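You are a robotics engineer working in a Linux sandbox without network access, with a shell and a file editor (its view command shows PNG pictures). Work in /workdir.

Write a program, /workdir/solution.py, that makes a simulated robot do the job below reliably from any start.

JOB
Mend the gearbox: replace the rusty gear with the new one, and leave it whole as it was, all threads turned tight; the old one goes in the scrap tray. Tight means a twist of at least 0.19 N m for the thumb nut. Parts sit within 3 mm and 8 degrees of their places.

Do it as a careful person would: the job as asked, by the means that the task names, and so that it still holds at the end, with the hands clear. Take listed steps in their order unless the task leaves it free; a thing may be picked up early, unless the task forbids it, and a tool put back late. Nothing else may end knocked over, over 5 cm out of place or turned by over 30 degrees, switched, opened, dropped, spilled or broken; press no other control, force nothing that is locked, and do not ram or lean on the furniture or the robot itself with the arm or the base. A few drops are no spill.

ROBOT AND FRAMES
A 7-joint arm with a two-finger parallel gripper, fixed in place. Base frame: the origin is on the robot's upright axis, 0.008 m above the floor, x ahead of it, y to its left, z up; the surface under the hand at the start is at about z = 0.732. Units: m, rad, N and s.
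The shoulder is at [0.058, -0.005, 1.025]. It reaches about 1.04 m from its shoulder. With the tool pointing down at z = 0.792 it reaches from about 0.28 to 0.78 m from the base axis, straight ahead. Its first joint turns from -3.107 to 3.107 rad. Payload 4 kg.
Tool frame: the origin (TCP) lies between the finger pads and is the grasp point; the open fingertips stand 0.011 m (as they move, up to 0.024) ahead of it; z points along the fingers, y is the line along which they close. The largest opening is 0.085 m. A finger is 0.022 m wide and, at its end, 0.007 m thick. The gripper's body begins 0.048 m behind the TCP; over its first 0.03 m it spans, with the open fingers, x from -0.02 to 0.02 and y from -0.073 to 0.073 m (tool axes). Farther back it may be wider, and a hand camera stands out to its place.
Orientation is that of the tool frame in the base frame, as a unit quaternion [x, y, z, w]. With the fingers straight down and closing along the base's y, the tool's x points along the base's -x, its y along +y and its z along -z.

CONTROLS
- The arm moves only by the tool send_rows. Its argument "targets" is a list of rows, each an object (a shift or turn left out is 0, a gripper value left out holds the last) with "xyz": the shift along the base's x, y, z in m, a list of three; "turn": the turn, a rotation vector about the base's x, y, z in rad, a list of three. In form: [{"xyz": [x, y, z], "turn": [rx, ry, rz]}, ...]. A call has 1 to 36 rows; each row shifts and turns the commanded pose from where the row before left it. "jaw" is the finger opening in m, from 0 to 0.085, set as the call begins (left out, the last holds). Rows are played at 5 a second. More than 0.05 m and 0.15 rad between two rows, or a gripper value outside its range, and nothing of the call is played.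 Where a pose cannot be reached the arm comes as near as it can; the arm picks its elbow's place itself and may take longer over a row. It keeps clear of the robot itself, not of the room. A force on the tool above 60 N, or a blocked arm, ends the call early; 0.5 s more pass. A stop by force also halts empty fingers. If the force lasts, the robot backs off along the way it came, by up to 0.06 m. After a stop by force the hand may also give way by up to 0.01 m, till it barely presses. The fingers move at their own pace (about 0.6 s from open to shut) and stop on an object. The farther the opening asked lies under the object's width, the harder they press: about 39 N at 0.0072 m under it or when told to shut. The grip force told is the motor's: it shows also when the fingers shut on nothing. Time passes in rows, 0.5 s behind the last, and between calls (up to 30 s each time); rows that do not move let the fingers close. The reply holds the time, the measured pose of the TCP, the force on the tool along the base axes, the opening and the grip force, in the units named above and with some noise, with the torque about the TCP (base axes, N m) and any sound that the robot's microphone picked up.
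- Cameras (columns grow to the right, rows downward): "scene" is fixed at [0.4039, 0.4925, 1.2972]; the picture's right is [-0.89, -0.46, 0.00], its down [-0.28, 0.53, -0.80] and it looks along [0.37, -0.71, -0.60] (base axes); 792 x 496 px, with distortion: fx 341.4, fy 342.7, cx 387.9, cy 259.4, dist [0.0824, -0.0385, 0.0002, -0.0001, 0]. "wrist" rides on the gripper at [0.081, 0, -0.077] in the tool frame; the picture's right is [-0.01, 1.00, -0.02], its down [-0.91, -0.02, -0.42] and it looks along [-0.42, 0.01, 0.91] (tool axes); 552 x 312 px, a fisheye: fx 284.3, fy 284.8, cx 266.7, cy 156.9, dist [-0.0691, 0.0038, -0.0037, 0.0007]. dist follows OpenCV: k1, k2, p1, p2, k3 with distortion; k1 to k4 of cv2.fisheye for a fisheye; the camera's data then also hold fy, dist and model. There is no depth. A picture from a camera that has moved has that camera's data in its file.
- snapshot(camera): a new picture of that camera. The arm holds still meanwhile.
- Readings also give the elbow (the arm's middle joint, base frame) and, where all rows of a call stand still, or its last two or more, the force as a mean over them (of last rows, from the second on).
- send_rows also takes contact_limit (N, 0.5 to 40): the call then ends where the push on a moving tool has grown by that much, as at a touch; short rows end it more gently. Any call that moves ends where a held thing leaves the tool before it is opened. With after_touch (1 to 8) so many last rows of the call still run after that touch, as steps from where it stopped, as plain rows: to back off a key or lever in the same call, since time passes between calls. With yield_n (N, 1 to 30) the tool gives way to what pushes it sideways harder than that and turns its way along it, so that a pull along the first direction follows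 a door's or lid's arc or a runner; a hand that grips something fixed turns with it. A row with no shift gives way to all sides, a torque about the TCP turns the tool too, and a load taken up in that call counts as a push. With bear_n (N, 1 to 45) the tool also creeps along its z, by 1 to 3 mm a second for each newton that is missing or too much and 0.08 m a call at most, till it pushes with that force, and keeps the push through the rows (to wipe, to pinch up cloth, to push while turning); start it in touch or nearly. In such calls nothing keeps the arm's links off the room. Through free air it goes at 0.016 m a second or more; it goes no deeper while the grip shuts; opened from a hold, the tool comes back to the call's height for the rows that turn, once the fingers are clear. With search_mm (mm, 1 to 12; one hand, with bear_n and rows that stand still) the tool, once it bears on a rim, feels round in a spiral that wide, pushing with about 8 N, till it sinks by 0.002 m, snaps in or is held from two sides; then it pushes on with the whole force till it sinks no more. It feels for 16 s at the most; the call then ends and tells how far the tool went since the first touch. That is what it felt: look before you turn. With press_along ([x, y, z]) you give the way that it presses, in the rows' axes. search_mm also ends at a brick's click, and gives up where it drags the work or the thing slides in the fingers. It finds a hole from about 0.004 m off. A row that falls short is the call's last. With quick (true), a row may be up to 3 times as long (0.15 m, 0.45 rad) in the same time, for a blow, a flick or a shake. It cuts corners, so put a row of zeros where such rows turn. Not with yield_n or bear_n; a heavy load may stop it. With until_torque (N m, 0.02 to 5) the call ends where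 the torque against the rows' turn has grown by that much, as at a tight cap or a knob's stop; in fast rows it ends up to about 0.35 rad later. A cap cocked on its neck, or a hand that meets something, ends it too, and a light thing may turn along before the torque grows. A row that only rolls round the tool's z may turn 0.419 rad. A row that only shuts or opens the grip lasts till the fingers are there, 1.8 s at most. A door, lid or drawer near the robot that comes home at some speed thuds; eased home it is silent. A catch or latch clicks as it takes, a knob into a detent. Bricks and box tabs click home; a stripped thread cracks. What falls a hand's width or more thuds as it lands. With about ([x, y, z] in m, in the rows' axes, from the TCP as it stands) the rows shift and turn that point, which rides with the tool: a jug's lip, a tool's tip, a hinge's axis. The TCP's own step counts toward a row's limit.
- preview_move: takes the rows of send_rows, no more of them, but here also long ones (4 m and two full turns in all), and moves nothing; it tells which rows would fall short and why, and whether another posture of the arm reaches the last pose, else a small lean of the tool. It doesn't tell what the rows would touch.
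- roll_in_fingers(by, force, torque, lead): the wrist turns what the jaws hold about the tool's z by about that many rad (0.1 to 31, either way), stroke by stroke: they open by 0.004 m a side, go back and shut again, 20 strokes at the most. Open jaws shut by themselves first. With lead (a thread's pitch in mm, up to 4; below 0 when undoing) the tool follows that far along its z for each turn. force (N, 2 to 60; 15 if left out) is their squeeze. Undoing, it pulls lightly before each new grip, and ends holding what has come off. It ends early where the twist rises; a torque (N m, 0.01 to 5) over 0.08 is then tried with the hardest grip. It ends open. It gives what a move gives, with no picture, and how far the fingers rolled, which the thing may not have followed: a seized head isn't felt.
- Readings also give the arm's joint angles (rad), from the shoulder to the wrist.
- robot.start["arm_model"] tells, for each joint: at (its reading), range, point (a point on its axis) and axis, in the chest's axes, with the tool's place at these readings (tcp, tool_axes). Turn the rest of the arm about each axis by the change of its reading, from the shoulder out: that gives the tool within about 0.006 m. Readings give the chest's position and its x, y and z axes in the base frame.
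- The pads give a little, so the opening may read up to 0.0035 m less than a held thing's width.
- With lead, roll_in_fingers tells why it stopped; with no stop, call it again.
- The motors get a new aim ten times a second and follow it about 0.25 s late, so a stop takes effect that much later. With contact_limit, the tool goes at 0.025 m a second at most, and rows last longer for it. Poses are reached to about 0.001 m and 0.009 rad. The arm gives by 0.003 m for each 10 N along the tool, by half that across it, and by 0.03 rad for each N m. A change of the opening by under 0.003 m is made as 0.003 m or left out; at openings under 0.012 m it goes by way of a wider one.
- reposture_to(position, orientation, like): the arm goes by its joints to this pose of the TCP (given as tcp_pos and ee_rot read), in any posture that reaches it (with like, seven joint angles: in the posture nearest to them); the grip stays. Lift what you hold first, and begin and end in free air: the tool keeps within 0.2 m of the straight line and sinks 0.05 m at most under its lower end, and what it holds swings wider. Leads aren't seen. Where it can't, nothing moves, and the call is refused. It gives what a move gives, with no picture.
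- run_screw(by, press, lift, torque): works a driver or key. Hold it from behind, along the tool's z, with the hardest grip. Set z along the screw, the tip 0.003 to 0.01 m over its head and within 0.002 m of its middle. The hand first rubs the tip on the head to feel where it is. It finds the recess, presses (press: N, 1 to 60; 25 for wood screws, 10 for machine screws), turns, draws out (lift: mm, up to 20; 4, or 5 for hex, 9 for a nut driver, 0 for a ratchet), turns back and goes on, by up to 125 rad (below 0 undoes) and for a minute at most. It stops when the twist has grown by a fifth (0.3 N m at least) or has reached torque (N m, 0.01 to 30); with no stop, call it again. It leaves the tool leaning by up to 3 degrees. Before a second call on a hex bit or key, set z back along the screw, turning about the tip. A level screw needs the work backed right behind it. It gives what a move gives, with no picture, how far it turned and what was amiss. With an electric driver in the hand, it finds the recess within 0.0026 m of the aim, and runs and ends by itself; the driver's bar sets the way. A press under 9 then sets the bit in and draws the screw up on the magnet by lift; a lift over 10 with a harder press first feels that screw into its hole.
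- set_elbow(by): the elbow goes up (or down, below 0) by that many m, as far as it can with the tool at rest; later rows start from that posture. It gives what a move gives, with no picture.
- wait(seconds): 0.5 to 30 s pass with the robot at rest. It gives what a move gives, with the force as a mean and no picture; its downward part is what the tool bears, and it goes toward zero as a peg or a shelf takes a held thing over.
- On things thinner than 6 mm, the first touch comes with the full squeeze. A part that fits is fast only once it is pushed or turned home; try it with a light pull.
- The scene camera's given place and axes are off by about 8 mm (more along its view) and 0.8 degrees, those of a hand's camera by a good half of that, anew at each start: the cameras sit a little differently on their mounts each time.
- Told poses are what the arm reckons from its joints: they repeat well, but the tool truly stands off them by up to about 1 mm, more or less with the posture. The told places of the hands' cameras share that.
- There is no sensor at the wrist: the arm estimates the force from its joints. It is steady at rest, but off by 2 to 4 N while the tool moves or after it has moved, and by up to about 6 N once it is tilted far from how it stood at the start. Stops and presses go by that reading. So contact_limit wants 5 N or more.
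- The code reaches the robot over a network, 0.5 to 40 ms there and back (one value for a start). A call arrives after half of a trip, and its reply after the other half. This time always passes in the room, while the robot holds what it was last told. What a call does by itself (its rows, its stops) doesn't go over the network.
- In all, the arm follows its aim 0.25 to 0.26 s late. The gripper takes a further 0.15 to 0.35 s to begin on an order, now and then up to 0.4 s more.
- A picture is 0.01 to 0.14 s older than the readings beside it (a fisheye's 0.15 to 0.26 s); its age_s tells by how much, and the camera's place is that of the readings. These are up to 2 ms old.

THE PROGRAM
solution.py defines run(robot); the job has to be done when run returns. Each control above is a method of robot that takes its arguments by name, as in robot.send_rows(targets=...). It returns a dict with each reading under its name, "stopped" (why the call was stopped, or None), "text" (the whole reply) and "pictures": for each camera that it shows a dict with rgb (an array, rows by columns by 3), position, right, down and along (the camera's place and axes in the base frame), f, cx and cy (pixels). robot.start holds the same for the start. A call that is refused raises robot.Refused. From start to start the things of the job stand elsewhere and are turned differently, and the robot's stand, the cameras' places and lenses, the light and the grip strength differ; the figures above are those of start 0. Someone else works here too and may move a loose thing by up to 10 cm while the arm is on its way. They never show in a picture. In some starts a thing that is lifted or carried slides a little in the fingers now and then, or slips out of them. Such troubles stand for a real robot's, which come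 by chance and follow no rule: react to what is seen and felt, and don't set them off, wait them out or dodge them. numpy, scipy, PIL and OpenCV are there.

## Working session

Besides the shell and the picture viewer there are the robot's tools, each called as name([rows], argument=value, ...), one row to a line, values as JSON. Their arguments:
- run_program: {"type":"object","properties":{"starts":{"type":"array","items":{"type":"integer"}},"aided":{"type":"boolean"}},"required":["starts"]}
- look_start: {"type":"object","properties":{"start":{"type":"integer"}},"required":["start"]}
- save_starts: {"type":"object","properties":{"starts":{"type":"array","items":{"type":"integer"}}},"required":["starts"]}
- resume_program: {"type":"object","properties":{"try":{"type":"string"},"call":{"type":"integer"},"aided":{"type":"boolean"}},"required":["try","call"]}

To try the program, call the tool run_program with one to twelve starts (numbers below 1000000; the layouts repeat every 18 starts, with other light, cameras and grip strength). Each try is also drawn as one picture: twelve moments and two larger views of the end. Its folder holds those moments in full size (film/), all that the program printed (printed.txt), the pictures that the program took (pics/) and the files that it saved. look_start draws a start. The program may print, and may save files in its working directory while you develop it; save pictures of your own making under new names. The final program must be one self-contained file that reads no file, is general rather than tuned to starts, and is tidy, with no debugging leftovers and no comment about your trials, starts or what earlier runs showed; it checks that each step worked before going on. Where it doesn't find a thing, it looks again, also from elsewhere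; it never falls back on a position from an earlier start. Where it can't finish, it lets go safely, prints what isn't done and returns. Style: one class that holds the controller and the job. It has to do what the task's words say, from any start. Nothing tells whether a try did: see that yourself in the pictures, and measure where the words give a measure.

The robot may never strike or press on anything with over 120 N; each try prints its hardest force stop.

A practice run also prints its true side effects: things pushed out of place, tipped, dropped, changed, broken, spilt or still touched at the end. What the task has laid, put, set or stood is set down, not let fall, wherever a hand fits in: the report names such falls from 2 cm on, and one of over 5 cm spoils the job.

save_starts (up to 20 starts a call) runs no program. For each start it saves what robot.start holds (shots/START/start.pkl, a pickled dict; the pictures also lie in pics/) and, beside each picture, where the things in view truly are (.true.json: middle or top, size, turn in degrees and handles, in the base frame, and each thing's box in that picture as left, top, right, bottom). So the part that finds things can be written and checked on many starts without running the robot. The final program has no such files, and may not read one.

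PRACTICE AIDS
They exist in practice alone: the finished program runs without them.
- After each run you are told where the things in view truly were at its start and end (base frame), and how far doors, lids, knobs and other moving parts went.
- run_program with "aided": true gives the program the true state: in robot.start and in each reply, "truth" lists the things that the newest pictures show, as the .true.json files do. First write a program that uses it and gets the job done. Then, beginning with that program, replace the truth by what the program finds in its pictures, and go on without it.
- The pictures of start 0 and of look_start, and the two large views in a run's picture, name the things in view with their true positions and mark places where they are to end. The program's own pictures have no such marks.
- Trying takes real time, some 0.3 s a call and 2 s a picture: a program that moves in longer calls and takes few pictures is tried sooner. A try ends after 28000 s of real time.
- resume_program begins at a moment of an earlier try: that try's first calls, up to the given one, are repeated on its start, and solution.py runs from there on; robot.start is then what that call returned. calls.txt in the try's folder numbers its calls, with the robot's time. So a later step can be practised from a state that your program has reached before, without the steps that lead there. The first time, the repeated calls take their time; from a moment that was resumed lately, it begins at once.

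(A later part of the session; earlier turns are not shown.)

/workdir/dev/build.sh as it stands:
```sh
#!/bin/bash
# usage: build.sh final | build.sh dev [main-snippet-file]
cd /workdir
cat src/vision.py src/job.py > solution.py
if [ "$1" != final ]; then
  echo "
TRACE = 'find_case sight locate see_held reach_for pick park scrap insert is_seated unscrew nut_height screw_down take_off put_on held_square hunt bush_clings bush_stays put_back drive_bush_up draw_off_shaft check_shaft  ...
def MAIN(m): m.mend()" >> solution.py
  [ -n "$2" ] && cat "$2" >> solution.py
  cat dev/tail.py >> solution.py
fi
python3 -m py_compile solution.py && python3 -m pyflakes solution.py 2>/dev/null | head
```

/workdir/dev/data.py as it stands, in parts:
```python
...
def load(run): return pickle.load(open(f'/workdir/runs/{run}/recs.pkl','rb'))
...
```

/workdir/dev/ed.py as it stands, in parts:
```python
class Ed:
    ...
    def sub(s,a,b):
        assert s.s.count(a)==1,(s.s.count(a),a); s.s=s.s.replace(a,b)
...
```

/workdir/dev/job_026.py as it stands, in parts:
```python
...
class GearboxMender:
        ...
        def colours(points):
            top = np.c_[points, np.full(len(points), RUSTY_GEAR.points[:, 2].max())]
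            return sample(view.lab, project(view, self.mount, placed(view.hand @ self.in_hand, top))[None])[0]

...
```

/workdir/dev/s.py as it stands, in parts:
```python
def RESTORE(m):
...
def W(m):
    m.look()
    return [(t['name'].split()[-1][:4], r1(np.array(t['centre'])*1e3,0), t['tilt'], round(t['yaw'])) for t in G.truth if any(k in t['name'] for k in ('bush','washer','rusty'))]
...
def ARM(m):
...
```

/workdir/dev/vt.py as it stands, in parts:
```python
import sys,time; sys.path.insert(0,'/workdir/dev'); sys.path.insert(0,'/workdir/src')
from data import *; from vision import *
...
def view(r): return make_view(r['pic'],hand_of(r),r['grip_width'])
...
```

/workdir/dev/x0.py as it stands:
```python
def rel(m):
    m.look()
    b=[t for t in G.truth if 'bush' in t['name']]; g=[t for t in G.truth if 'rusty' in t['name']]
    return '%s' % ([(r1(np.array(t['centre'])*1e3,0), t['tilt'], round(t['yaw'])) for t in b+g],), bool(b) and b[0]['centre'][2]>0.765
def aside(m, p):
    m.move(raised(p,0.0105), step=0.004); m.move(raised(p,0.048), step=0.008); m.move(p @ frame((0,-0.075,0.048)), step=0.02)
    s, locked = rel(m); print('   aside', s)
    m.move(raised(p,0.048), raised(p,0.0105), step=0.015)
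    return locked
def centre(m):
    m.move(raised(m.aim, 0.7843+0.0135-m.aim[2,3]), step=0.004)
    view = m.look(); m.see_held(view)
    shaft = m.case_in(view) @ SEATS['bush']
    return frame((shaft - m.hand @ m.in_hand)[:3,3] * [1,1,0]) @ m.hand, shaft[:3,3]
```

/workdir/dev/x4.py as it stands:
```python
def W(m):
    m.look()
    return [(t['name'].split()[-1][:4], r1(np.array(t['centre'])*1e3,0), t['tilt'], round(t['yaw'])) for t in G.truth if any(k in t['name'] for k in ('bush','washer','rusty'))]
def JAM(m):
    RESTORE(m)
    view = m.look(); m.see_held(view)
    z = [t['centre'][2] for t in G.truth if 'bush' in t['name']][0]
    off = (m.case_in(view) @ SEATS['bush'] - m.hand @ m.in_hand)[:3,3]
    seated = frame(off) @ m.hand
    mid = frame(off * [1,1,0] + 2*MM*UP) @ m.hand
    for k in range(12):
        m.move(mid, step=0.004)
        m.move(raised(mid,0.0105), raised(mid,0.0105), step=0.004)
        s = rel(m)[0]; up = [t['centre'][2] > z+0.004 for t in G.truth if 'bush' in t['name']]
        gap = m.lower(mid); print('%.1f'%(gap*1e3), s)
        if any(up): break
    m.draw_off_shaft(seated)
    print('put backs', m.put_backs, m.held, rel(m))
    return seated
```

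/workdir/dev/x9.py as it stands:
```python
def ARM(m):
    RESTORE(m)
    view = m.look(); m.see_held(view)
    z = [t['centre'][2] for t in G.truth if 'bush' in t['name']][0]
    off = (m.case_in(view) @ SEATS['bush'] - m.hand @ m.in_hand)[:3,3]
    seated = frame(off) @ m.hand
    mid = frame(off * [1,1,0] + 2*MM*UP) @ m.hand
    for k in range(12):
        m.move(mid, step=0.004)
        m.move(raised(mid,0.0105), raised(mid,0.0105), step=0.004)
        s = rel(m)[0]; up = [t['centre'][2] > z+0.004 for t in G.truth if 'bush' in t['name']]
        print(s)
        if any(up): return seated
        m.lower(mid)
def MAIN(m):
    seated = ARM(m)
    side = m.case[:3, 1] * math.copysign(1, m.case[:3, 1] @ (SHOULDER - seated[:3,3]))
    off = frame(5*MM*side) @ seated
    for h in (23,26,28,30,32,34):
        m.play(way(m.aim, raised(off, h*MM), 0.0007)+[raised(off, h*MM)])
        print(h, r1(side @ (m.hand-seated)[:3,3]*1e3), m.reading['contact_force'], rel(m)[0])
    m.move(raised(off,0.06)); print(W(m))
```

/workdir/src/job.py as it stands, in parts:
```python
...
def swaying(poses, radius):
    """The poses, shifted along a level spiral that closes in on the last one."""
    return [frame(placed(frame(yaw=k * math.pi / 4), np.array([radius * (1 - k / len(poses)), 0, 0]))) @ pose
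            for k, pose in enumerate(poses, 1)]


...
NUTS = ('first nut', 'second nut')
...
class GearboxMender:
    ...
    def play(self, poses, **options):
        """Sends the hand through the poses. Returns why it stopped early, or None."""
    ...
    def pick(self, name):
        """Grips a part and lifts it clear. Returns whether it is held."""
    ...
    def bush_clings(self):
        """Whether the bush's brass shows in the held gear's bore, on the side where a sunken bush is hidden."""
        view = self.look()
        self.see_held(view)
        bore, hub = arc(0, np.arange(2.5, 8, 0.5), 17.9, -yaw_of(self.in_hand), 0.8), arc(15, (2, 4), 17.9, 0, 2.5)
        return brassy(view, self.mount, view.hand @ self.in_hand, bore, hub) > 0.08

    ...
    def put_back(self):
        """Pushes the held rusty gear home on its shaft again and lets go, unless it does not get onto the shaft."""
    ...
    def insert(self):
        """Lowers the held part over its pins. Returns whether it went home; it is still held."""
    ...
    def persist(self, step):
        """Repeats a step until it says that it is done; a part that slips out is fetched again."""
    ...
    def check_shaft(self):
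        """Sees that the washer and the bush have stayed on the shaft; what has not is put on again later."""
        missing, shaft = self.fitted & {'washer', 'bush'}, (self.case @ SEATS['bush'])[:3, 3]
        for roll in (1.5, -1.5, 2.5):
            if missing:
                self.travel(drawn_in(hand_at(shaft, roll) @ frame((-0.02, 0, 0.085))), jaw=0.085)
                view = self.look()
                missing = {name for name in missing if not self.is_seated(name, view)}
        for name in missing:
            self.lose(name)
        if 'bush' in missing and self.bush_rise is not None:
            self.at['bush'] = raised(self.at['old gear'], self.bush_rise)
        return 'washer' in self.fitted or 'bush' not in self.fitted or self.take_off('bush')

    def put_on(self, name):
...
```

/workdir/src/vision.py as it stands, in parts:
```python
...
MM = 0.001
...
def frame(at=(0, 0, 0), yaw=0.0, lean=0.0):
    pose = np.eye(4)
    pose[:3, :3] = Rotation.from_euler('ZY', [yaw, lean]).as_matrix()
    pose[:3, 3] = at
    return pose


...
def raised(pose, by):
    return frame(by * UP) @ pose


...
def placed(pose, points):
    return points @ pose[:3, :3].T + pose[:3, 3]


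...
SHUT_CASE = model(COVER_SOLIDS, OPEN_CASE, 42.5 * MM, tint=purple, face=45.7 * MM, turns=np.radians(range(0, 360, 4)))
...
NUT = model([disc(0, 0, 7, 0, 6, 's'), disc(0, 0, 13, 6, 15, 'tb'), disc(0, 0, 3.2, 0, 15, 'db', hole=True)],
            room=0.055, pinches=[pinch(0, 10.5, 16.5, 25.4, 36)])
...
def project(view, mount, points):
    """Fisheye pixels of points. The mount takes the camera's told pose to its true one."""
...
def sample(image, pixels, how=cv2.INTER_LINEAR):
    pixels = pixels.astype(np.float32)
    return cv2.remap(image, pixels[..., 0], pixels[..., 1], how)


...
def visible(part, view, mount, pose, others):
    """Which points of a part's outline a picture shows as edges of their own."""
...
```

```bash
cd /workdir; sed -n '/^def resting/,$p' src/vision.py; python3 - <<EOF
import pickle
R=pickle.load(open('/workdir/runs/053_start167/recs.pkl','rb'))
print([(i,r['tag'],r['held']) for i,r in enumerate(R[:28])])
EOF
```

```text
def resting(part, views, mount, guess, others, table):
    """The pose of a loose part near a guess: upright, unless it clearly leans."""
    if tilt_of(guess) > 0.35:
        return fit(part, views, mount, guess, spread(1.5, 1.5, 3, 3), others)
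    upright, shifts, height = frame(guess[:3, 3], yaw_of(guess)), [np.zeros(3)], 0.7
    if part is GEAR and len(views) > 1:     # it may lie on its board, which takes two pictures to tell
        ray = (views[0].eye @ mount)[:3, 3] - placed(upright, part.pinches[0].at)
        shifts, height = [ray / ray[2] * (table + foot * MM - guess[2, 3]) for foot in (0, 5, 10)], 2
    flat = best_of(fit(part, views, mount, frame(shift) @ upright @ frame(yaw=turn), spread(3, height, 0.05, 10),
                       others) for shift in shifts for turn in (0, -TOOTH, TOOTH)[:len(part.turns)])
    if part is TRAY or not 0.2 < flat.quality < 0.9:
        return flat
    top = placed(flat.pose, part.points[:, 2].max() * UP)
    leans = [turned(flat.pose, top, 0.17 * np.array([math.cos(a), math.sin(a), 0])) for a in np.arange(6) * math.pi / 3]
    fits = (fit(part, views, mount, pose, spread(3, 4, 5, 10), others) for pose in [guess, *leans])
    leaning = best_of(f for f in fits if has_room(part, f.pose, others, table - MM))
    return leaning if leaning.quality > flat.quality + 0.08 and tilt_of(leaning.pose) > 0.06 else flat


def relief(bodies, centre):
    """A function that tells the height of the table, or of the bodies on it, under points near a centre."""
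    cell = 1.5 * MM
    grid = level_grid(centre, 0.3, cell)
    heights = np.max([grid[..., 2]] + [pose[2, 3] + body.summit(placed(np.linalg.inv(pose), grid))
                                       for body, pose in bodies], axis=0)

    def ground(points):
        cells = ((points - grid[0, 0]) / cell).round().astype(int).clip(0, len(grid) - 1)
        return heights[cells[..., 1], cells[..., 0]]
    return ground


def has_room(part, pose, others, table):
    """Whether a part could be at a pose without sinking into the table or other bodies."""
    core = placed(pose, part.core)
    sunk = [core[:, 2] < table - MM] + [body.fills(placed(np.linalg.inv(where), core)) for body, where in others]
    return np.any(sunk, axis=0).mean() < 0.15


def tumbled(part, views, mount, guess, ground):
    """Likely poses of a part that fell about a guess and may lie any way up, by a random search that narrows."""
    random, middle, back = np.random.default_rng(0), frame(part.pinches[0].at), frame(-part.pinches[0].at)
    poses, core = (guess @ middle)[None], part.core[::3] - middle[:3, 3]

    def support(batch):
        points = placed_each(batch, core)
        heights = ground(points)
        lowest = np.arange(len(batch)), (heights - points[..., 2]).argmax(1)
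        return np.c_[heights[lowest], heights[lowest] - points[lowest][:, 2] + MM]

    for count, shift, turn, blur, keep in ((150000, 0.1, 2.0, 2.5, 400), (60000, 0.006, 1.0, 1.8, 100),
                                           (30000, 0.003, 0.4, 1.2, 30), (15000, 0.0015, 0.15, 1.0, 12)):
        poses = poses[np.arange(count) % len(poses)]
        steps = random.normal(size=(2, count, 3)) * random.uniform(0.05, 1, (2, count, 1))
        poses[:, :3, 3] += shift * steps[0] * [1, 1, min(1, 0.02 / shift)]
        poses[:, :3, :3] = Rotation.from_rotvec(turn * steps[1]).as_matrix() @ poses[:, :3, :3]
        under, sunk = in_batches(support, poses).T
        poses[:, 2, 3] += np.where((random.random(count) < 0.6) | (sunk > 0) & (shift > 0.01), sunk, 0)
        steady = np.exp((under - poses[:, 2, 3]) / 0.1)
        merit = steady * coloured(part, views, mount, poses @ back).clip(0, 0.8) ** 2
        likely = np.argsort(-merit)[:min(count // 2, 40000)]
        merit = merit[likely] * agreement(part, views, mount, poses[likely] @ back, blur)
        poses = poses[likely[np.argsort(-merit)[:count // 10]]]
        kinds = np.c_[poses[:, :2, 3] / 0.012, poses[:, :3, 2] / 0.7, poses[:, :3, 0] * (len(part.turns) > 1)].round()
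        poses = poses[np.sort(np.unique(kinds, axis=0, return_index=True)[1])[:keep]]
    return poses @ back


MOUNT_SPREAD = np.r_[[4 * MM] * 3, [0.005] * 3]


def calibrate(views, guess):
    """The shut case's pose and the camera's mount, from pictures taken all round the hand's axis."""
    def settle(view, about, heights, flips):
        turns = [yaw_of(about) + flip + math.radians(d) for flip in flips for d in range(-6, 7, 2)]
        fits = [fit(SHUT_CASE, [view], np.eye(4), start, spread(10, 10, 1, 5)) for height in heights
                for start in sweep(SHUT_CASE, [view], np.eye(4), about[:3, 3] + height * UP, 0.04, 0.002, turns)]
        return best_of(fits)

    first = settle(views[0], guess, np.arange(-0.032, 0.033, 0.008), (0, math.pi))
    alone = [settle(view, first.pose, (-0.003, 0.003), (0,)) for view in views]
    best = max(alone, key=lambda f: f.quality)
    pose = anchor = frame(best.pose[:3, 3], yaw_of(best.pose))
    mount, loose = np.eye(4), spread(20, 10, 0.01, 10)
    matches = [match(SHUT_CASE, view, mount, f.pose, visible(SHUT_CASE, view, mount, f.pose, ()), 2)
               for view, f in zip(views, alone) if f.quality > 0.8 * best.quality > 0]
    for _ in range(3 if matches else 0):
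        pose, mount = solve(matches, anchor, loose, pose, mount, MOUNT_SPREAD)
    return fit(SHUT_CASE, views, mount, pose, loose, mount_spread=MOUNT_SPREAD)


def bare_table(views, mount, centre, span, cell):
    """A level grid about the case, and where on it the pictures show the table's own colour, unbroken."""
    grid = level_grid(centre, span, cell)
    ring = abs(np.linalg.norm(grid - centre, axis=-1) - 0.17) < 0.05
    total, weights = 0, 1e-9
    for view in views:
        pixels = project(view, mount, grid)
        seen = cv2.erode(sample(clear_pixels(view, mount), pixels), np.ones((3, 3))) > 0.99
        if (seen & ring).sum() < 0.15 * ring.sum():
            continue
        colour = np.log(sample(cv2.GaussianBlur(view.rgb, (0, 0), 2), pixels) + 0.03)
        light = colour.mean(-1, keepdims=True)
        colour = np.dstack([(colour - light) / 0.13, light / 0.6])
        odd = np.linalg.norm(colour - np.median(colour[seen & ring], axis=0), axis=-1)
        odd += np.hypot(*np.gradient(light[..., 0])) / 0.15
        ray = view.eye[:3, 3] - grid
        weight = seen * (ray[..., 2] / (ray ** 2).sum(-1)) ** 4
        total, weights = total + weight * np.minimum(odd, 3), weights + weight
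    bare = ((total / weights < 1.3) & (weights > 1e-6)).astype(np.uint8)
    labels = cv2.connectedComponents(cv2.morphologyEx(bare, cv2.MORPH_OPEN, np.ones((3, 3))), connectivity=4)[1]
    return grid, np.isin(labels, np.nonzero(np.bincount(labels[ring]) > 0.1 * ring.sum())[0]) & (labels > 0)
[(0, '', None), (1, '', None), (2, '', None), (3, '', None), (4, '', None), (5, '', None), (6, 'find_case', None), (7, 'find_case', None), (8, 'find_case', None), (9, 'find_case', None), (10, 'find_case', None), (11, '', None), (12, '', None), (13, 'reach_for', None), (14, 'park', 'first nut'), (15, 'take_off', None), (16, 'reach_for', None), (17, 'park', 'second nut'), (18, 'take_off', None), (19, 'reach_for', None), (20, 'park', 'cover'), (21, 'take_off', None), (22, 'reach_for', None), (23, 'park', 'rod'), (24, 'take_off', None), (25, 'reach_for', None), (26, 'bush_clings', 'old gear'), (27, 'bush_clings', 'old gear')]
```

```bash
cd /workdir/dev; cat > /tmp/e.py <<'EOF'
import sys; sys.path.insert(0,'/workdir/dev')
from ed import Ed
with Ed('src/job.py') as e:
    e.sub("""            self.at['bush'] = raised(self.at['old gear'], self.bush_rise)
""", """            self.at['bush'] = raised(self.at['old gear'], self.bush_rise)
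            self.astray.discard('bush')
""")
EOF
python3 /tmp/e.py; cat > rnut.py <<'EOF'
from vt import *
R=load(sys.argv[1]); r=[r for r in R if r['tag']=='reach_for'][0]
v=view(r); p=r['case']@frame((-0.04,-0.05,0.0458)); m=r['mount']
c=sample(v.rgb,project(v,m,placed(p,NUT.core[visible(NUT,v,m,p,[(SHUT_CASE,r['case'])])]))[None])
print("    m.colours[NUTS[0]]=np.array(%r,np.float32)"%(c.astype(float).round(3).tolist(),))
EOF
python3 rnut.py 053_start167 >> c167.py; python3 rnut.py 053_start164 >> r164.py; python3 rnut.py 053_start174 >> c174.py; python3 rold.py 053_start174 25 >> c174.py; tail -qn1 c167.py r164.py | cut -c1-150; cd ..; cat > dev/x10.py <<'EOF'
def QUICK(m):
    def sinks():
        for k in range(3):
            if not m.bush_clings(): return True
            m.play(swaying([m.aim]*24, 1.5*MM))
        return False
    m.bush_sinks = sinks
def REST(m):
    m.persist(m.discard_old_gear); print(m.put_backs, m.bush_rise, W(m)); m.persist(m.check_shaft); print(m.fitted)
    if 'bush' in m.fitted or not m.bush_rise or m.bush_rise < 0.003: return
    print('pick', m.pick('bush'), W(m))
    if not m.held: return
    for k in range(2):
        r = m.put_on('bush'); print(r, W(m))
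        if r: break
def MAIN(m):
    seated = ARM(m)
    m.put_back(); print('put back', m.put_backs, W(m))
    QUICK(m); REST(m)
EOF
cat dev/r167.py dev/c167.py dev/x0.py dev/x4.py dev/x9.py dev/x10.py > dev/s.py; dev/build.sh dev dev/s.py
```

```text
    m.colours[NUTS[0]]=np.array([[[0.712, 0.548, 0.271], [0.788, 0.613, 0.33], [0.811, 0.619, 0.327], [0.814, 0.622, 0.325], [0.826, 0.635, 0.328], [0
    m.colours[NUTS[0]]=np.array([[[0.617, 0.423, 0.225], [0.609, 0.41, 0.216], [0.616, 0.418, 0.217], [0.628, 0.43, 0.221], [0.628, 0.426, 0.215], [0.
```

resume_program(try="053_start167", call=130, aided=true)

```text
start 167: the program ran to its end; ended at 533 s after 81 calls; force stops 0; side effects: none; picture: runs/087_start167/film.png
truly, at the start (base frame, m): gear case middle [0.629, 0.26, 0.772], turned -50.0 degrees; gear middle [0.685, 0.55, 0.76], turned -46.0 degrees; drive pinion middle [0.593, 0.304, 0.781], turned -50.0 degrees; drive slider middle [0.671, 0.211, 0.769], turned -50.0 degrees; gear case cover middle [0.626, 0.264, 0.793], turned -50.0 degrees; thumb nut middle [0.565, 0.259, 0.795], turned -50.0 degrees; thumb nut middle [0.693, 0.262, 0.795], turned -50.0 degrees; scrap tray top [0.724, -0.007, 0.746], turned -91.0 degrees; scrap tray middle [0.724, -0.007, 0.754], turned -91.0 degrees
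truly, at the end (base frame, m): gear case middle [0.629, 0.261, 0.772], turned -50.0 degrees; thrust washer middle [0.616, 0.276, 0.759], turned -49.0 degrees; gear bush middle [0.616, 0.276, 0.771], turned -51.0 degrees; gear middle [0.685, 0.55, 0.76], turned -46.0 degrees; drive pinion middle [0.593, 0.304, 0.781], turned -51.0 degrees; drive slider middle [0.671, 0.211, 0.769], turned -50.0 degrees; connecting rod middle [0.59, 0.075, 0.746], turned -67.0 degrees; slider wiper middle [0.672, 0.209, 0.776], turned -50.0 degrees; gear case cover middle [0.49, 0.428, 0.751], turned -29.0 degrees; thumb nut middle [0.54, 0.171, 0.749], turned 152.0 degrees; thumb nut middle [0.494, 0.227, 0.749], turned 169.0 degrees; rusty gear middle [0.723, -0.007, 0.755], turned -80.0 degrees; scrap tray top [0.724, -0.007, 0.746], turned -91.0 degrees; gear board middle [0.672, 0.541, 0.75], turned -75.0 degrees; scrap tray middle [0.724, -0.007, 0.754], turned -91.0 degrees; gearbox leaflet middle [0.944, 0.332, 0.875], turned -91.0 degrees
[([616.0, 276.0, 794.0], 0, -50)]
[([616.0, 276.0, 781.0], 0, -50), ([616.0, 275.0, 793.0], 0, -50)]
put back 1 [('wash', [617.0, 276.0, 759.0], 0, -47), ('bush', [616.0, 276.0, 771.0], 0, -50), ('gear', [616.0, 275.0, 770.0], 1, -50)]
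1 0.009446902567164175 [('wash', [616.0, 275.0, 759.0], 0, -48), ('bush', [723.0, -7.0, 766.0], 3, -78), ('gear', [723.0, -7.0, 755.0], 0, -79)]
{'washer'}
pick True [('wash', [616.0, 275.0, 759.0], 0, -48), ('bush', [723.0, -7.0, 790.0], 4, -78), ('gear', [723.0, -7.0, 755.0], 0, -80)]
False [('wash', [616.0, 275.0, 759.0], 0, -48), ('bush', [466.0, 287.0, 752.0], 0, -42), ('gear', [723.0, -7.0, 755.0], 0, -80)]
True [('wash', [616.0, 276.0, 759.0], 0, -49), ('bush', [616.0, 276.0, 771.0], 0, -51), ('gear', [723.0, -7.0, 755.0], 0, -80)]
sim 532.8 real 216 calls 211
```

```bash
cd /workdir; cat > dev/x11.py <<'EOF'
def MAIN(m):
    RESTORE(m); m.astray.add('old gear')
    QUICK(m); REST(m)
EOF
cat dev/r164.py dev/x0.py dev/x4.py dev/x9.py dev/x10.py dev/x11.py > dev/s.py; dev/build.sh dev dev/s.py
```

```text
(no output)
```

resume_program(try="053_start164", call=133, aided=true)

```text
start 164: the program ran to its end; ended at 654 s after 106 calls; force stops 0; side effects: none; picture: runs/088_start164/film.png
truly, at the start (base frame, m): gear case middle [0.694, 0.112, 0.762], turned -61.0 degrees; gear middle [0.738, 0.36, 0.75], turned 97.0 degrees; drive pinion middle [0.667, 0.162, 0.771], turned -61.0 degrees; drive slider middle [0.726, 0.055, 0.759], turned -61.0 degrees; gear case cover middle [0.692, 0.116, 0.783], turned -61.0 degrees; thumb nut middle [0.631, 0.123, 0.785], turned -61.0 degrees; thumb nut middle [0.757, 0.101, 0.785], turned -61.0 degrees; scrap tray top [0.847, -0.072, 0.736], turned -121.0 degrees; scrap tray middle [0.847, -0.072, 0.744], turned -121.0 degrees
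truly, at the end (base frame, m): gear case middle [0.694, 0.112, 0.762], turned -61.0 degrees; thrust washer middle [0.684, 0.129, 0.749], turned -62.0 degrees; gear bush middle [0.684, 0.129, 0.761], turned -62.0 degrees; gear middle [0.738, 0.36, 0.75], turned 97.0 degrees; drive pinion middle [0.667, 0.161, 0.771], turned -61.0 degrees; drive slider middle [0.725, 0.055, 0.759], turned -60.0 degrees; connecting rod middle [0.6, 0.251, 0.736], turned -47.0 degrees; slider wiper middle [0.726, 0.053, 0.766], turned -60.0 degrees; gear case cover middle [0.609, -0.068, 0.741], turned -78.0 degrees; thumb nut middle [0.59, 0.041, 0.739], turned 144.0 degrees; thumb nut middle [0.555, 0.106, 0.739], turned 155.0 degrees; rusty gear middle [0.833, -0.068, 0.745], turned -83.0 degrees; scrap tray top [0.847, -0.072, 0.736], turned -121.0 degrees; scrap tray middle [0.847, -0.072, 0.744], turned -121.0 degrees; gearbox leaflet middle [0.974, 0.269, 0.865], turned -75.0 degrees; gear board middle [0.703, 0.44, 0.74], turned -89.0 degrees
truly, parts that move: brown shipping carton back wall turns from 90 (shut) to 0 (open) degrees: 178 at the start, 178 to 178 on the way, 178 at the end; brown shipping carton left wall turns from 90 (shut) to 0 (open) degrees: 2 at the start, 2 to 2 on the way, 2 at the end; brown shipping carton left bottom flap turns from 90 (shut) to 0 (open) degrees: 0 at the start, 0 to 0 on the way, 0 at the end
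1 0.009465053600539166 [('bush', [832.0, -69.0, 755.0], 4, -81), ('gear', [832.0, -69.0, 745.0], 0, -81)]
{'washer'}
pick True [('bush', [833.0, -68.0, 783.0], 1, -81), ('gear', [833.0, -68.0, 745.0], 0, -83)]
False [('wash', [684.0, 129.0, 749.0], 0, -61), ('bush', [540.0, 173.0, 742.0], 0, -56), ('gear', [833.0, -68.0, 745.0], 0, -83)]
True [('wash', [684.0, 129.0, 749.0], 0, -62), ('bush', [684.0, 129.0, 761.0], 0, -62), ('gear', [833.0, -68.0, 745.0], 0, -83)]
sim 654.2 real 389 calls 239
```

```bash
cd /workdir && cat dev/build.sh && wc -l src/*.py && ls runs | tail -15
```

```text
#!/bin/bash
# usage: build.sh final | build.sh dev [main-snippet-file]
cd /workdir
cat src/vision.py src/job.py > solution.py
if [ "$1" != final ]; then
  echo "
TRACE = 'find_case sight locate see_held reach_for pick park scrap insert is_seated unscrew nut_height screw_down take_off put_on held_square hunt bush_clings bush_stays put_back drive_bush_up draw_off_shaft check_shaft grip_on discard_old_gear follow_case lift unfold'.split()
def MAIN(m): m.mend()" >> solution.py
  [ -n "$2" ] && cat "$2" >> solution.py
  cat dev/tail.py >> solution.py
fi
python3 -m py_compile solution.py && python3 -m pyflakes solution.py 2>/dev/null | head
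  970 src/job.py
  590 src/vision.py
 1560 total
074_start174
075_start174
076_start167
077_start167
078_start167
079_start167
080_start167
081_start164
082_start164
083_start164
084_start167
085_start167
086_start167
087_start167
088_start164
```

```bash
cd /workdir && sed -n 1,480p src/job.py
```

```text
# ---------------------------------------------------------------------------------------------------- the arm

SHOULDER = np.array([0.06, 0.0, 1.025])
WRIST = 0.31            # from the TCP back to the wrist joint
FULL_STRETCH = 0.731    # from the shoulder to the wrist joint, at most
EASY_STRETCH = 0.712
LEAN_OVER = 0.42        # how far the hand can lean with its camera going down, as it sets a part down
HAND_TO_TOOL = np.diag([-1.0, 1.0, -1.0])


def stretch(hand):
    return np.linalg.norm(hand[..., :3, 3] + WRIST * hand[..., :3, 2] - SHOULDER, axis=-1)


def bearing(point):
    return math.atan2(point[1] - SHOULDER[1], point[0] - SHOULDER[0])


def roll_of(hand):
    """About where the arm's last joint stands for a pose of the hand."""
    return wrap(yaw_of(hand) - math.pi - bearing(hand[:3, 3]))


def hand_at(point, roll=0.0, lean=0.0):
    return frame(point, bearing(point) + math.pi + roll, lean)


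def leaned_out(hand, pivot, limit=EASY_STRETCH):
    """The pose, with the fingers pointing away from the robot as far as the arm's length asks for."""
    axis = np.array([math.sin(bearing(pivot)), -math.cos(bearing(pivot)), 0])
    for lean in np.arange(0, 0.8, 0.02):
        pose = turned(hand, pivot, lean * axis)
        if stretch(pose) <= limit:
            break
    return pose


def drawn_in(hand, limit=FULL_STRETCH):
    """The pose, shifted towards the robot as far as the arm's length asks for."""
    wrist = hand[:3, 3] + WRIST * hand[:3, 2] - SHOULDER
    spare = math.sqrt(max(limit ** 2 - wrist[2] ** 2, 0)) / math.hypot(*wrist[:2])
    return frame([*(wrist[:2] * min(spare - 1, 0)), 0]) @ hand


def way(start, goal, step=0.04, ease=True):
    """Poses from start to goal, one for each row, that keep the last joint off its ends and the elbow bent."""
    yaw = roll_of(goal) + bearing(goal[:3, 3]) - roll_of(start) - bearing(start[:3, 3])
    leans = [Rotation.from_matrix((frame(yaw=-yaw_of(p)) @ p)[:3, :3]) for p in (start, goal)]
    lean, shift = (leans[1] * leans[0].inv()).as_rotvec(), goal[:3, 3] - start[:3, 3]
    swing = WRIST * (np.linalg.norm(lean) + abs(yaw) * max(tilt_of(start), tilt_of(goal)))
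    rows = max(np.linalg.norm(shift) / step + swing / 0.04, (abs(yaw) + np.linalg.norm(lean)) / 0.14)
    if rows < 1e-4:
        return []
    paces = np.ones(math.ceil(rows))
    if ease:
        paces = np.r_[0.3, 0.7, np.ones(max(0, math.ceil(rows - 2))), 0.7, 0.3]
    poses = []
    for share in np.cumsum(paces) / paces.sum():
        pose = frame(start[:3, 3] + share * shift, yaw_of(start) + share * yaw)
        pose[:3, :3] = pose[:3, :3] @ (Rotation.from_rotvec(share * lean) * leans[0]).as_matrix()
        poses.append(drawn_in(pose, max(stretch(start), stretch(goal), EASY_STRETCH)))
    return poses


def spin(start, angle):
    """Poses that only roll the hand, anticlockwise from above."""
    rows = math.ceil(abs(angle) / 0.39)
    return [start @ frame(yaw=angle * (k + 1) / rows) for k in range(rows)]


def swaying(poses, radius):
    """The poses, shifted along a level spiral that closes in on the last one."""
    return [frame(placed(frame(yaw=k * math.pi / 4), np.array([radius * (1 - k / len(poses)), 0, 0]))) @ pose
            for k, pose in enumerate(poses, 1)]


def underside(grip):
    """Points on the fingers, the gripper's body and the camera, in the hand's frame, as it closes for a pinch."""
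    shut, wide, tip = grip.width / 2 / MM + 2, grip.opening / 2 / MM, -fingertip(grip.width) / MM
    pad, link = np.linspace(-11.5, 11.5, 5), (-19, 0, 19)
    rows = [(pad, shut, tip), (pad, wide + 3, tip + 1), (pad, wide + 8, tip + 1), (pad[::4], wide + 2, tip + 15),
            (pad[::2], wide + 12, tip + 20), (pad[::4], wide + 2, tip + 32), (link, wide + 12, tip + 41),
            (link, wide + 32, tip + 45), (link, wide + 1, tip + 54), (link, 8, 48),
            ((-38, 38), 20, 65), ((-38, 38), 60, 65), ((-100, -70, 40), 20, 58), ((-50, 50), 30, 130)]
    return np.array([(x, side * y, z) for xs, y, z in rows for x in xs for side in (-1, 1)]) * MM


def slant_of(part, axis):
    """How far the hand has to lean back to bring upright a part whose axis is given in the hand's frame."""
    if part is RUSTY_GEAR:
        axis = axis * np.copysign(1, axis[..., 2:])
    return wrap(np.arctan2(-axis[..., 0], axis[..., 2]) - 1) + 1


def plan_grip(part, pose, ground, yaw, missed):
    """The best pinch and pose of the hand on a loose part: clear of the ground, in reach, upright, at the yaw, and
    unlike the poses that have missed it."""
    angles = np.array(list(itertools.product(np.radians(range(-180, 180, 6)), np.arange(-11, 13) * 0.06,
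                                             np.arange(-2, 3) * 0.15)))
    turns = np.tile(np.eye(4), (len(angles), 1, 1))
    turns[:, :3, :3] = Rotation.from_euler('ZYX', angles + [yaw, 0, 0]).as_matrix()
    twist, lean, sideways = angles.T
    roll, slant = wrap(yaw + twist - math.pi - bearing(pose[:3, 3])), slant_of(part, pose[:3, 2] @ turns[:, :3, :3])
    awkward = (0.05 * abs(twist) + 0.3 * (abs(twist) > 0.05) + np.maximum(lean, -1.5 * lean) + 2 * abs(sideways)
               + 20 * np.maximum(abs(roll) - 2.8, 0))
    to_right = 0.5 * abs(slant) + 2.5 * abs(slant - slant.clip(-LEAN_OVER, part.lean))
    options = []
    for grip in part.pinches if pose[2, 2] > -0.5 else part.pinches[-1:]:
        along = abs(turns[:, :3, 1] @ pose[:3, :3] @ (UP if grip.across is None else grip.across)).clip(0, 1)
        askew = np.arcsin(along) if grip.across is None else np.arccos(along)
        price = (awkward + 3 * askew + (0.2 if grip.across is UP else to_right) + (grip is not part.pinches[0]))
        for aside, back in itertools.product((0, -3, 3, -6, 6), (0, 1, 2, 3.5, 5, 7)) if askew.min() < 0.6 else ():
            hands = frame(placed(pose, grip.at)) @ turns[askew < 0.6] @ frame((aside * MM, 0, grip.back + back * MM))
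            points = placed_each(hands, underside(grip))
            sunk = ground(points) + 0.5 * MM - points[..., 2]
            if grip.across is None and pose[2, 2] > 0.3:
                local = placed(np.linalg.inv(pose), points)
                sunk = np.maximum(sunk, part.summit(local) - local[..., 2])
            bite = (fingertip(grip.width) - grip.back) / MM - back
            cost = (price[askew < 0.6] + 0.01 * abs(aside) + 0.03 * back + 0.1 * max(2 - bite, 0) ** 2
                    + 0.5 * sunk.max(1).clip(0) / MM + 0.3 * (stretch(hands) - EASY_STRETCH).clip(0) / MM)
            for miss in missed:
                cost += 2 * np.exp(-(((hands - miss) / [0.5, 0.5, 0.5, 0.03]) ** 2).sum((1, 2)))
            options.append((cost.min(), grip, hands[cost.argmin()]))
    return min(options, key=lambda option: option[0], default=(0, None, None))[1:]


# ---------------------------------------------------------------------------------------------------- the job

NUTS = ('first nut', 'second nut')
THINGS = {NUTS[0]: NUT, NUTS[1]: NUT, 'cover': COVER, 'rod': ROD, 'old gear': RUSTY_GEAR, 'new gear': GEAR,
          'bush': BUSH, 'washer': WASHER, 'tray': TRAY}
# Where the parts sit in the case, and how far above that they are clear of their pins.
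SEATS = {name: frame(np.array(at) * MM) for name, at in {
    NUTS[0]: (*STUDS[0], 45.8), NUTS[1]: (*STUDS[1], 45.8), 'cover': (0, 0, 42.5), 'rod': (-14, 0, 27),
    'old gear': (-20, 0, 19), 'new gear': (-20, 0, 19), 'bush': (-20, 0, 19), 'washer': (-20, 0, 16)}.items()}
ENTRY = {NUTS[0]: 0.019, NUTS[1]: 0.019, 'cover': 0.023, 'rod': 0.017, 'new gear': 0.026, 'bush': 0.025,
         'washer': 0.028}
SPINDLE = np.array([-57, 0, 58.6]) * MM     # the top of the pinion's spindle
ROUND = (*NUTS, 'bush', 'washer')
NOMINAL_TABLE = 0.735
CLEARANCE = 0.072       # above the table, over everything on the case
PITCH = 1 * MM
THREAD = 6.5 * MM       # how far a nut runs on its thread
STROKE = 4.6            # rad that one grip turns a nut
TIGHTEN = 0.35          # N m
NIP = 0.7               # rad that the fingers turn on beyond that


class GearboxMender:
    def __init__(self, robot):
        self.robot = robot
        self.reading = robot.start
        self.aim = self.hand
        self.mount = np.eye(4)
        self.case = None
        self.table = NOMINAL_TABLE
        self.at = {}                # where each loose thing was last seen
        self.astray = set()         # loose parts that may lie any way up
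        self.colours = {}           # samples of each part's colour
        self.missed = []            # poses in which the hand has reached for a part in vain
        self.put_backs = 0          # how often the rusty gear has had to go back on its shaft
        self.bush_rise = None       # how far up the bush has been driven in the rusty gear, if it sticks there
        self.fitted = set(SEATS) - {'new gear'}
        self.held, self.in_hand, self.grip = None, None, NUT.pinches[0]
        self.grid, self.bare = None, None

    # ------------------------------------------------------------------------------------------ moving

    @property
    def hand(self):
        pose = frame(self.reading['tcp_pos'])
        pose[:3, :3] = Rotation.from_quat(self.reading['ee_rot']).as_matrix() @ HAND_TO_TOOL
        return pose

    @property
    def width(self):
        return self.reading['grip_width']

    def note(self, reading):
        """Keeps a reply, and notices when the held part is gone."""
        self.reading = reading
        if self.held and (self.width < 0.006 or 'left the tool' in (reading['stopped'] or '')):
            name, self.held = self.held, None
            self.at[name] = frame([*(self.hand @ self.in_hand)[:2, 3], self.table], yaw_of(self.hand @ self.in_hand))
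            self.astray.add(name)
            self.aim = self.hand
            raise InterruptedError(f'the {name} slipped out of the fingers')

    def play(self, poses, **options):
        """Sends the hand through the poses. Returns why it stopped early, or None."""
        for first in range(0, len(poses), 36):
            rows = []
            for pose in poses[first:first + 36]:
                turn = Rotation.from_matrix(pose[:3, :3] @ self.aim[:3, :3].T).as_rotvec()
                rows.append({'xyz': (pose[:3, 3] - self.aim[:3, 3]).round(7).tolist(), 'turn': turn.round(7).tolist()})
                self.aim = pose
            self.note(self.robot.send_rows(targets=rows, **options))
            stopped = self.reading['stopped'] or ('out of reach' if 'out of reach' in self.reading['text'] else None)
            if stopped and "row's line" in stopped:
                self.aim = raised(self.aim, self.hand[2, 3] - self.aim[2, 3])
            elif stopped and 'hold nothing' not in stopped or 'bear_n' in options:
                self.aim = self.hand
            if stopped:
                return stopped
        return None

    def move(self, *goals, step=0.04, **options):
        """Through free air, by way of the goals. Returns whether the hand arrived."""
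        poses = [self.aim]
        for goal in goals:
            poses += way(poses[-1], goal, step)
        stopped = self.play(poses[1:] + poses[-1:], **options) or ''
        drift, miss = offset(self.aim, self.hand), offset(poses[-1], self.hand)
        far_off = np.linalg.norm(drift[:3]) > 1.5 * MM or np.linalg.norm(drift[3:]) > 0.02
        self.aim = self.aim @ nudge(drift * (1 if far_off else 0.2))
        if 'passed its limit' in stopped or 'blocked' in stopped:
            raise InterruptedError('the arm met something')
        return np.linalg.norm(miss[:3]) < 0.01 and np.linalg.norm(miss[3:]) < 0.1

    def lift(self, height, step=0.004, pull=9):
        """Draws what the fingers hold straight up, and puts it back if it holds fast. Returns whether it came."""
        start = self.aim
        rows = way(start, drawn_in(raised(start, height)), step)
        if self.play(rows + rows[-1:], contact_limit=pull) or self.hand[2, 3] < self.aim[2, 3] - 3.5 * MM:
            self.play(way(self.aim, start, step, False) + [start])
            return False
        return True

    def roll_to(self, goal, **options):
        """Lets the fingers move, then shifts the hand to the goal's place and rolls it round to the goal."""
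        angle = roll_of(goal) - roll_of(self.aim)
        there = goal @ frame(yaw=-angle)
        self.play([self.aim] + way(self.aim, there, ease=False) + spin(there, angle), **options)

    def hangs(self, hand):
        """How far the held part reaches below the TCP with the hand at a pose."""
        return hand[2, 3] - placed(hand @ self.in_hand, THINGS[self.held].hull)[:, 2].min()

    def travel(self, goal, **options):
        """Up, over everything on the table, and down to the goal; from a fresh posture if the arm is contorted."""
        joints = self.reading['joint angles']
        for contorted in (abs(joints[2]) > 1.4 or joints[5] < 0 and tilt_of(goal) < 0.5, True):
            if contorted:
                self.unfold()
            safe = self.table + CLEARANCE + (max(self.hangs(self.aim), self.hangs(goal)) if self.held else 0.03)
            over = [drawn_in(raised(p, safe - p[2, 3])) for p in (self.aim, goal) if p[2, 3] < safe - MM]
            if self.move(*over, goal, step=0.03 if self.held else 0.045, **options) or contorted:
                return

    def lower(self, goal, beyond=0.0):
        """Straight down to the goal and a little beyond, ending at a touch. Returns the height left to go."""
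        slow = raised(goal, min(0.008, max(0.0, self.aim[2, 3] - goal[2, 3])))
        self.play(way(self.aim, slow, 0.004, False) + way(slow, raised(goal, -beyond), 0.0015, False) or [goal],
                  contact_limit=6)
        return self.hand[2, 3] - goal[2, 3]

    def work_down(self, goal):
        """Down to the goal, swaying where the held part catches on an edge. Returns the height left to go."""
        gap = self.lower(goal)
        for sway in (1.5, 2, 2.5):
            if gap > 2 * MM:
                self.play(swaying([raised(goal, gap - 1.5 * MM)] * 32, sway * MM))
                gap = self.lower(goal)
        return gap

    def straighten_elbow(self):
        if abs(self.reading['joint angles'][2]) > 0.5:
            self.note(self.robot.set_elbow(by=0.2))
            self.aim = self.hand

    def unfold(self):
        """Into the posture from which the hand can roll freely both ways, if the arm finds a way there."""
        rise = SHOULDER[2] + 0.035 - self.aim[2, 3]
        if rise > 0.05:
            self.move(drawn_in(raised(self.aim, 0.06)), drawn_in(raised(self.aim, rise), 0.62))
        for distance in (0.5, 0.45, 0.55, 0.4):
            pose = hand_at(SHOULDER + [distance, 0, 0.035])
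            quaternion = Rotation.from_matrix(pose[:3, :3] @ HAND_TO_TOOL).as_quat()
            try:
                self.note(self.robot.reposture_to(position=pose[:3, 3].tolist(), orientation=quaternion.tolist(),
                                                  like=[0, 0.7, 0, 1.6, 0, 0.8, 0]))
                self.aim = self.hand
                return
            except self.robot.Refused:
                self.straighten_elbow()
                self.move(pose)

    # ------------------------------------------------------------------------------------------ seeing

    def look(self):
        return make_view(self.robot.snapshot(camera='wrist')['pictures']['wrist'], self.hand, self.width)

    def look_at(self, point, height, roll=0.0):
        pose = raised(hand_at(point, roll), height)
        if stretch(pose) > EASY_STRETCH:
            pose = leaned_out(raised(hand_at(point), height), point)
        self.travel(drawn_in(pose), **({} if self.held else {'jaw': 0.085}))
        return self.look()

    def bodies(self, but=None):
        """The things that can hide others, with their poses."""
        poses = {**self.at, **{name: self.case @ SEATS[name] for name in self.fitted}}
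        if self.held:
            poses[self.held] = self.hand @ self.in_hand
        return [(THINGS[name], pose) for name, pose in poses.items() if name != but] + \
            ([] if but == 'case' else [(OPEN_CASE, self.case)])

    def fit_case(self, views, guess, known_to):
        shut = 'cover' in self.fitted
        others = [body for body in self.bodies('case') if not (shut and body[0] is COVER)]
        return fit(SHUT_CASE if shut else OPEN_CASE, views, self.mount, guess, known_to, others)

    def case_in(self, view):
        """The case's pose as this picture has it, which shares the arm's small errors at this posture."""
        found = self.fit_case([view], self.case, spread(1.5, 0.7, 0.03, 0.4))
        if found.quality < 0.3 or apart(found.pose, self.case) > 3 * MM:
            raise InterruptedError('the gearbox is not where it was')
        return found.pose if found.quality > 0.5 else self.case

    def follow_case(self):
        """Finds the case again, as it may have been shifted."""
        views = [self.look_at(self.case[:3, 3], 0.19, roll) for roll in (-1.0, 1.0)]
        part, turns = SHUT_CASE if 'cover' in self.fitted else OPEN_CASE, yaw_of(self.case) + np.arange(-0.8, 0.8, 0.05)
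        guesses = [self.case, *sweep(part, views, self.mount, self.case[:3, 3], 0.15, 0.0025, turns, count=2)]
        best = best_of(self.fit_case(views, guess, spread(4, 0.01, 0.01, 4)) for guess in guesses)
        if best.quality > 0.6:
            self.case = best.pose

    def survey(self, bearings, distance):
        self.unfold()
        views, leans = [], [0.05, 0.65]
        for angle in bearings:
            for lean in leans:
                point = SHOULDER + [distance * math.cos(angle), distance * math.sin(angle), 0.035]
                self.move(hand_at(point, lean=lean), step=0.045, jaw=0.085)
                views.append(self.look())
            leans.reverse()
        return views

    def find_case(self, views):
        """Finds the case, and on it the camera's mount and the table's height."""
        for guess in sweep(SHUT_CASE, views, self.mount, np.array([0.55, 0.1, NOMINAL_TABLE]), 0.5, 0.004, count=2):
            over = drawn_in(raised(guess, 0.19), EASY_STRETCH)[:3, 3]
            close = []
            for roll in (-0.7, -2.2, 0.8, 2.3):
                self.move(hand_at(over, roll), step=0.045)
                close.append(self.look())
            found = calibrate(close, guess)
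            if found.quality < 0.6:
                continue
            flat = placed(found.pose, np.array([46 * MM, -6 * MM, SHUT_CASE.face + fingertip(0)]))
            above = frame(flat, yaw_of(found.pose) + self.side(found.pose))
            self.move(drawn_in(raised(above, 0.06)), raised(above, 0.025), jaw=0.008)
            error = self.feel_down(above, 0.02)
            self.move(raised(above, error + 0.03))
            unmoved = fit(SHUT_CASE, [self.look()], found.mount, found.pose, spread(1.5, 1.5, 0.03, 0.4)).quality > 0.5
            if abs(error) > 0.018 or not unmoved:
                continue
            mount = np.linalg.inv(close[0].eye) @ raised(close[0].eye @ found.mount, error)
            found = fit(SHUT_CASE, close, mount, raised(found.pose, error), spread(5, 0.01, 0.01, 2),
                        mount_spread=MOUNT_SPREAD)
            self.case, self.mount, self.table = found.pose, found.mount, found.pose[2, 3]
            return True
        return False

    def feel_down(self, goal, beyond):
        """Slowly down till the hand touches something. Returns how far above the goal that was."""
        self.play(way(self.aim, raised(goal, -beyond), 0.002, False), contact_limit=6)
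        return self.hand[2, 3] - goal[2, 3]

    def find_everything(self):
        views = []
        for bearings, distance in (((-0.3, 0.2, 0.7), 0.5), ((1.0, 0.45, -0.05, -0.6), 0.42), ((-0.5, 0.0, 0.5), 0.5)):
            latest = self.survey(bearings, distance)
            views = latest if self.case is None else views + latest
            if self.case is None and not self.find_case(views):
                continue
            self.grid, self.bare = bare_table(views, self.mount, self.case[:3, 3], 0.45, 0.005)
            for name, foot, cell in (('tray', 0, 0.004), ('new gear', 0.007, 0.0025)):
                if name in self.at:
                    continue
                for guess in sweep(THINGS[name], views, self.mount, self.case[:3, 3] + foot * UP, 0.5, cell, count=3):
                    if stretch(hand_at(guess[:3, 3], lean=0.6)) < FULL_STRETCH and apart(guess, self.case) > 0.08:
                        self.at[name] = guess
                        if self.sight(name, self.look_at(guess[:3, 3], 0.15)):
                            break
                        del self.at[name]
            if 'tray' in self.at and 'new gear' in self.at:
                return
        raise RuntimeError('the gearbox, the new gear or the scrap tray is not to be seen')

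    def ground(self, name):
        return relief(self.bodies(name), np.array([*self.at[name][:2, 3], self.table]))

    def sight(self, name, view, enough=0.65):
        """Looks for a loose thing in a picture, first where it was last seen. Notes its pose if it is there."""
        part, last, others = THINGS[name], self.at[name], self.bodies(name)

        def near(guesses):
            fits = (resting(part, [view], self.mount, guess, others, self.table) for guess in guesses)
            return best_of(f for f in fits if has_room(part, f.pose, others, self.table - 2 * MM))

        best = near([last])
        if best.quality < 0.8:
            cell = 0.002 if part in (TRAY, COVER) else 0.001
            best = best_of([best, near(sweep(part, [view], self.mount, last[:3, 3], 0.13, cell, count=4))])
        found = best.quality > (enough if apart(best.pose, last) < 8 * MM else 0.65 if part is TRAY else 0.72)
        if found:
            self.at[name] = best.pose
            self.learn_colours(name, view, best.pose)
        return found

    def learn_colours(self, name, view, pose):
        if name not in self.colours:
            shown = visible(THINGS[name], view, self.mount, pose, self.bodies(name))
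            pixels = project(view, self.mount, placed(pose, THINGS[name].core[shown]))
            self.colours[name] = sample(view.rgb, pixels[None])

    def hunt(self, name, view):
        """Looks from all sides for a part that may lie any way up, and on anything. Returns the best fit."""
        part, last, others, seat = THINGS[name], self.at[name], self.bodies(name), self.case @ SEATS[name]
        over = drawn_in(frame([*last[:2, 3], self.table + 0.16]), EASY_STRETCH)[:3, 3]
        views = [view]
        for roll in (-2.0, 2.0):
            self.travel(hand_at(over, roll))
            views.append(self.look())
        for view in views:
            view.like = likeness(view, self.colours.get(name, self.colours[NUTS[0]]))
            for twin in (placed(pose, body.hull) for body, pose in others if body is part):
                cv2.fillConvexPoly(view.like, cv2.convexHull(project(view, self.mount, twin).astype(np.int32)), 0)

        def judge(guess, tilt):
            found = fit(part, views, self.mount, guess, spread(2, 2, tilt, 5), others, least=0.3)
            colour = coloured(part, views, self.mount, found.pose[None])[0] / part.vivid
            if part is RUSTY_GEAR and apart(found.pose, seat) < 2.5 * MM:       # the bush fills its clearest edge
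                found.quality += 0.15
            found.quality *= min(1, colour) * has_room(part, found.pose, others, self.table)
            return found

        guesses = [last, seat, *tumbled(part, views, self.mount, last, self.ground(name)),
                   *sweep(part, views, self.mount, np.array([*last[:2, 3], self.table]), 0.15, 0.0015, count=2)]
        best, middle = best_of(judge(guess, 3) for guess in guesses), part.pinches[0].at
        about = frame(placed(best.pose, middle), math.atan2(best.pose[1, 0], best.pose[0, 0]))
        level = best_of(judge(about @ nudge([0, 0, 0, flip, 0, 0]) @ frame(-middle), 0.05) for flip in (0, math.pi))
        if level.quality > best.quality - 0.04:
            best = level
        if part in (ROD, BUSH, WASHER) and best.pose[2, 2] < 0:
            best.pose = best.pose @ nudge([0, 0, part.hull[:, 2].max(), math.pi, 0, 0])
        return Record(pose=best.pose, quality=best.quality, views=views)

    def locate(self, name, roll=0.0):
        """Looks for a loose thing from above, and further round if it has gone. Returns pictures of it."""
        last, best = self.at[name], Record(quality=0)
        for x, y in ((0, 0), (-0.14, 0), (-0.02, 0.17), (-0.02, -0.17), (-0.15, -0.25), (-0.15, 0.25)):
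            self.at[name] = frame((x, y, 0)) @ last
            view = self.look_at(self.at[name][:3, 3], 0.15, 0.0 if x or y or name in self.astray else roll)
            if name not in self.astray and self.sight(name, view):
                return [view]
            found = best if name == 'tray' else self.hunt(name, view)
            if found.quality > max(0.4, best.quality) and apart(found.pose, found.views[-1].hand) > 0.05:
                self.at[name] = found.pose
                found = self.hunt(name, self.look_at(found.pose[:3, 3], 0.15))
            best = best_of([best, found])
            if best.quality > 0.65:
                break
        self.at[name] = best.pose if best.quality > 0.5 else last
        if best.quality <= 0.5:
            raise RuntimeError(f'the {name} is not to be seen')
        self.astray.discard(name)
        return best.views

    def see_held(self, view):
        """Measures how the held part lies between the fingers."""
        part, expected, others = THINGS[self.held], view.hand @ self.in_hand, self.bodies(self.held)
        best = fit(part, [view], self.mount, expected, spread(1.5, 0.3, 0.3, 3), others)
        middle = placed(expected, self.grip.at)
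        slides = [frame(view.hand[:3, :3] @ [x, 0, z]) @ turned(expected, middle, lean * view.hand[:3, 1])
```

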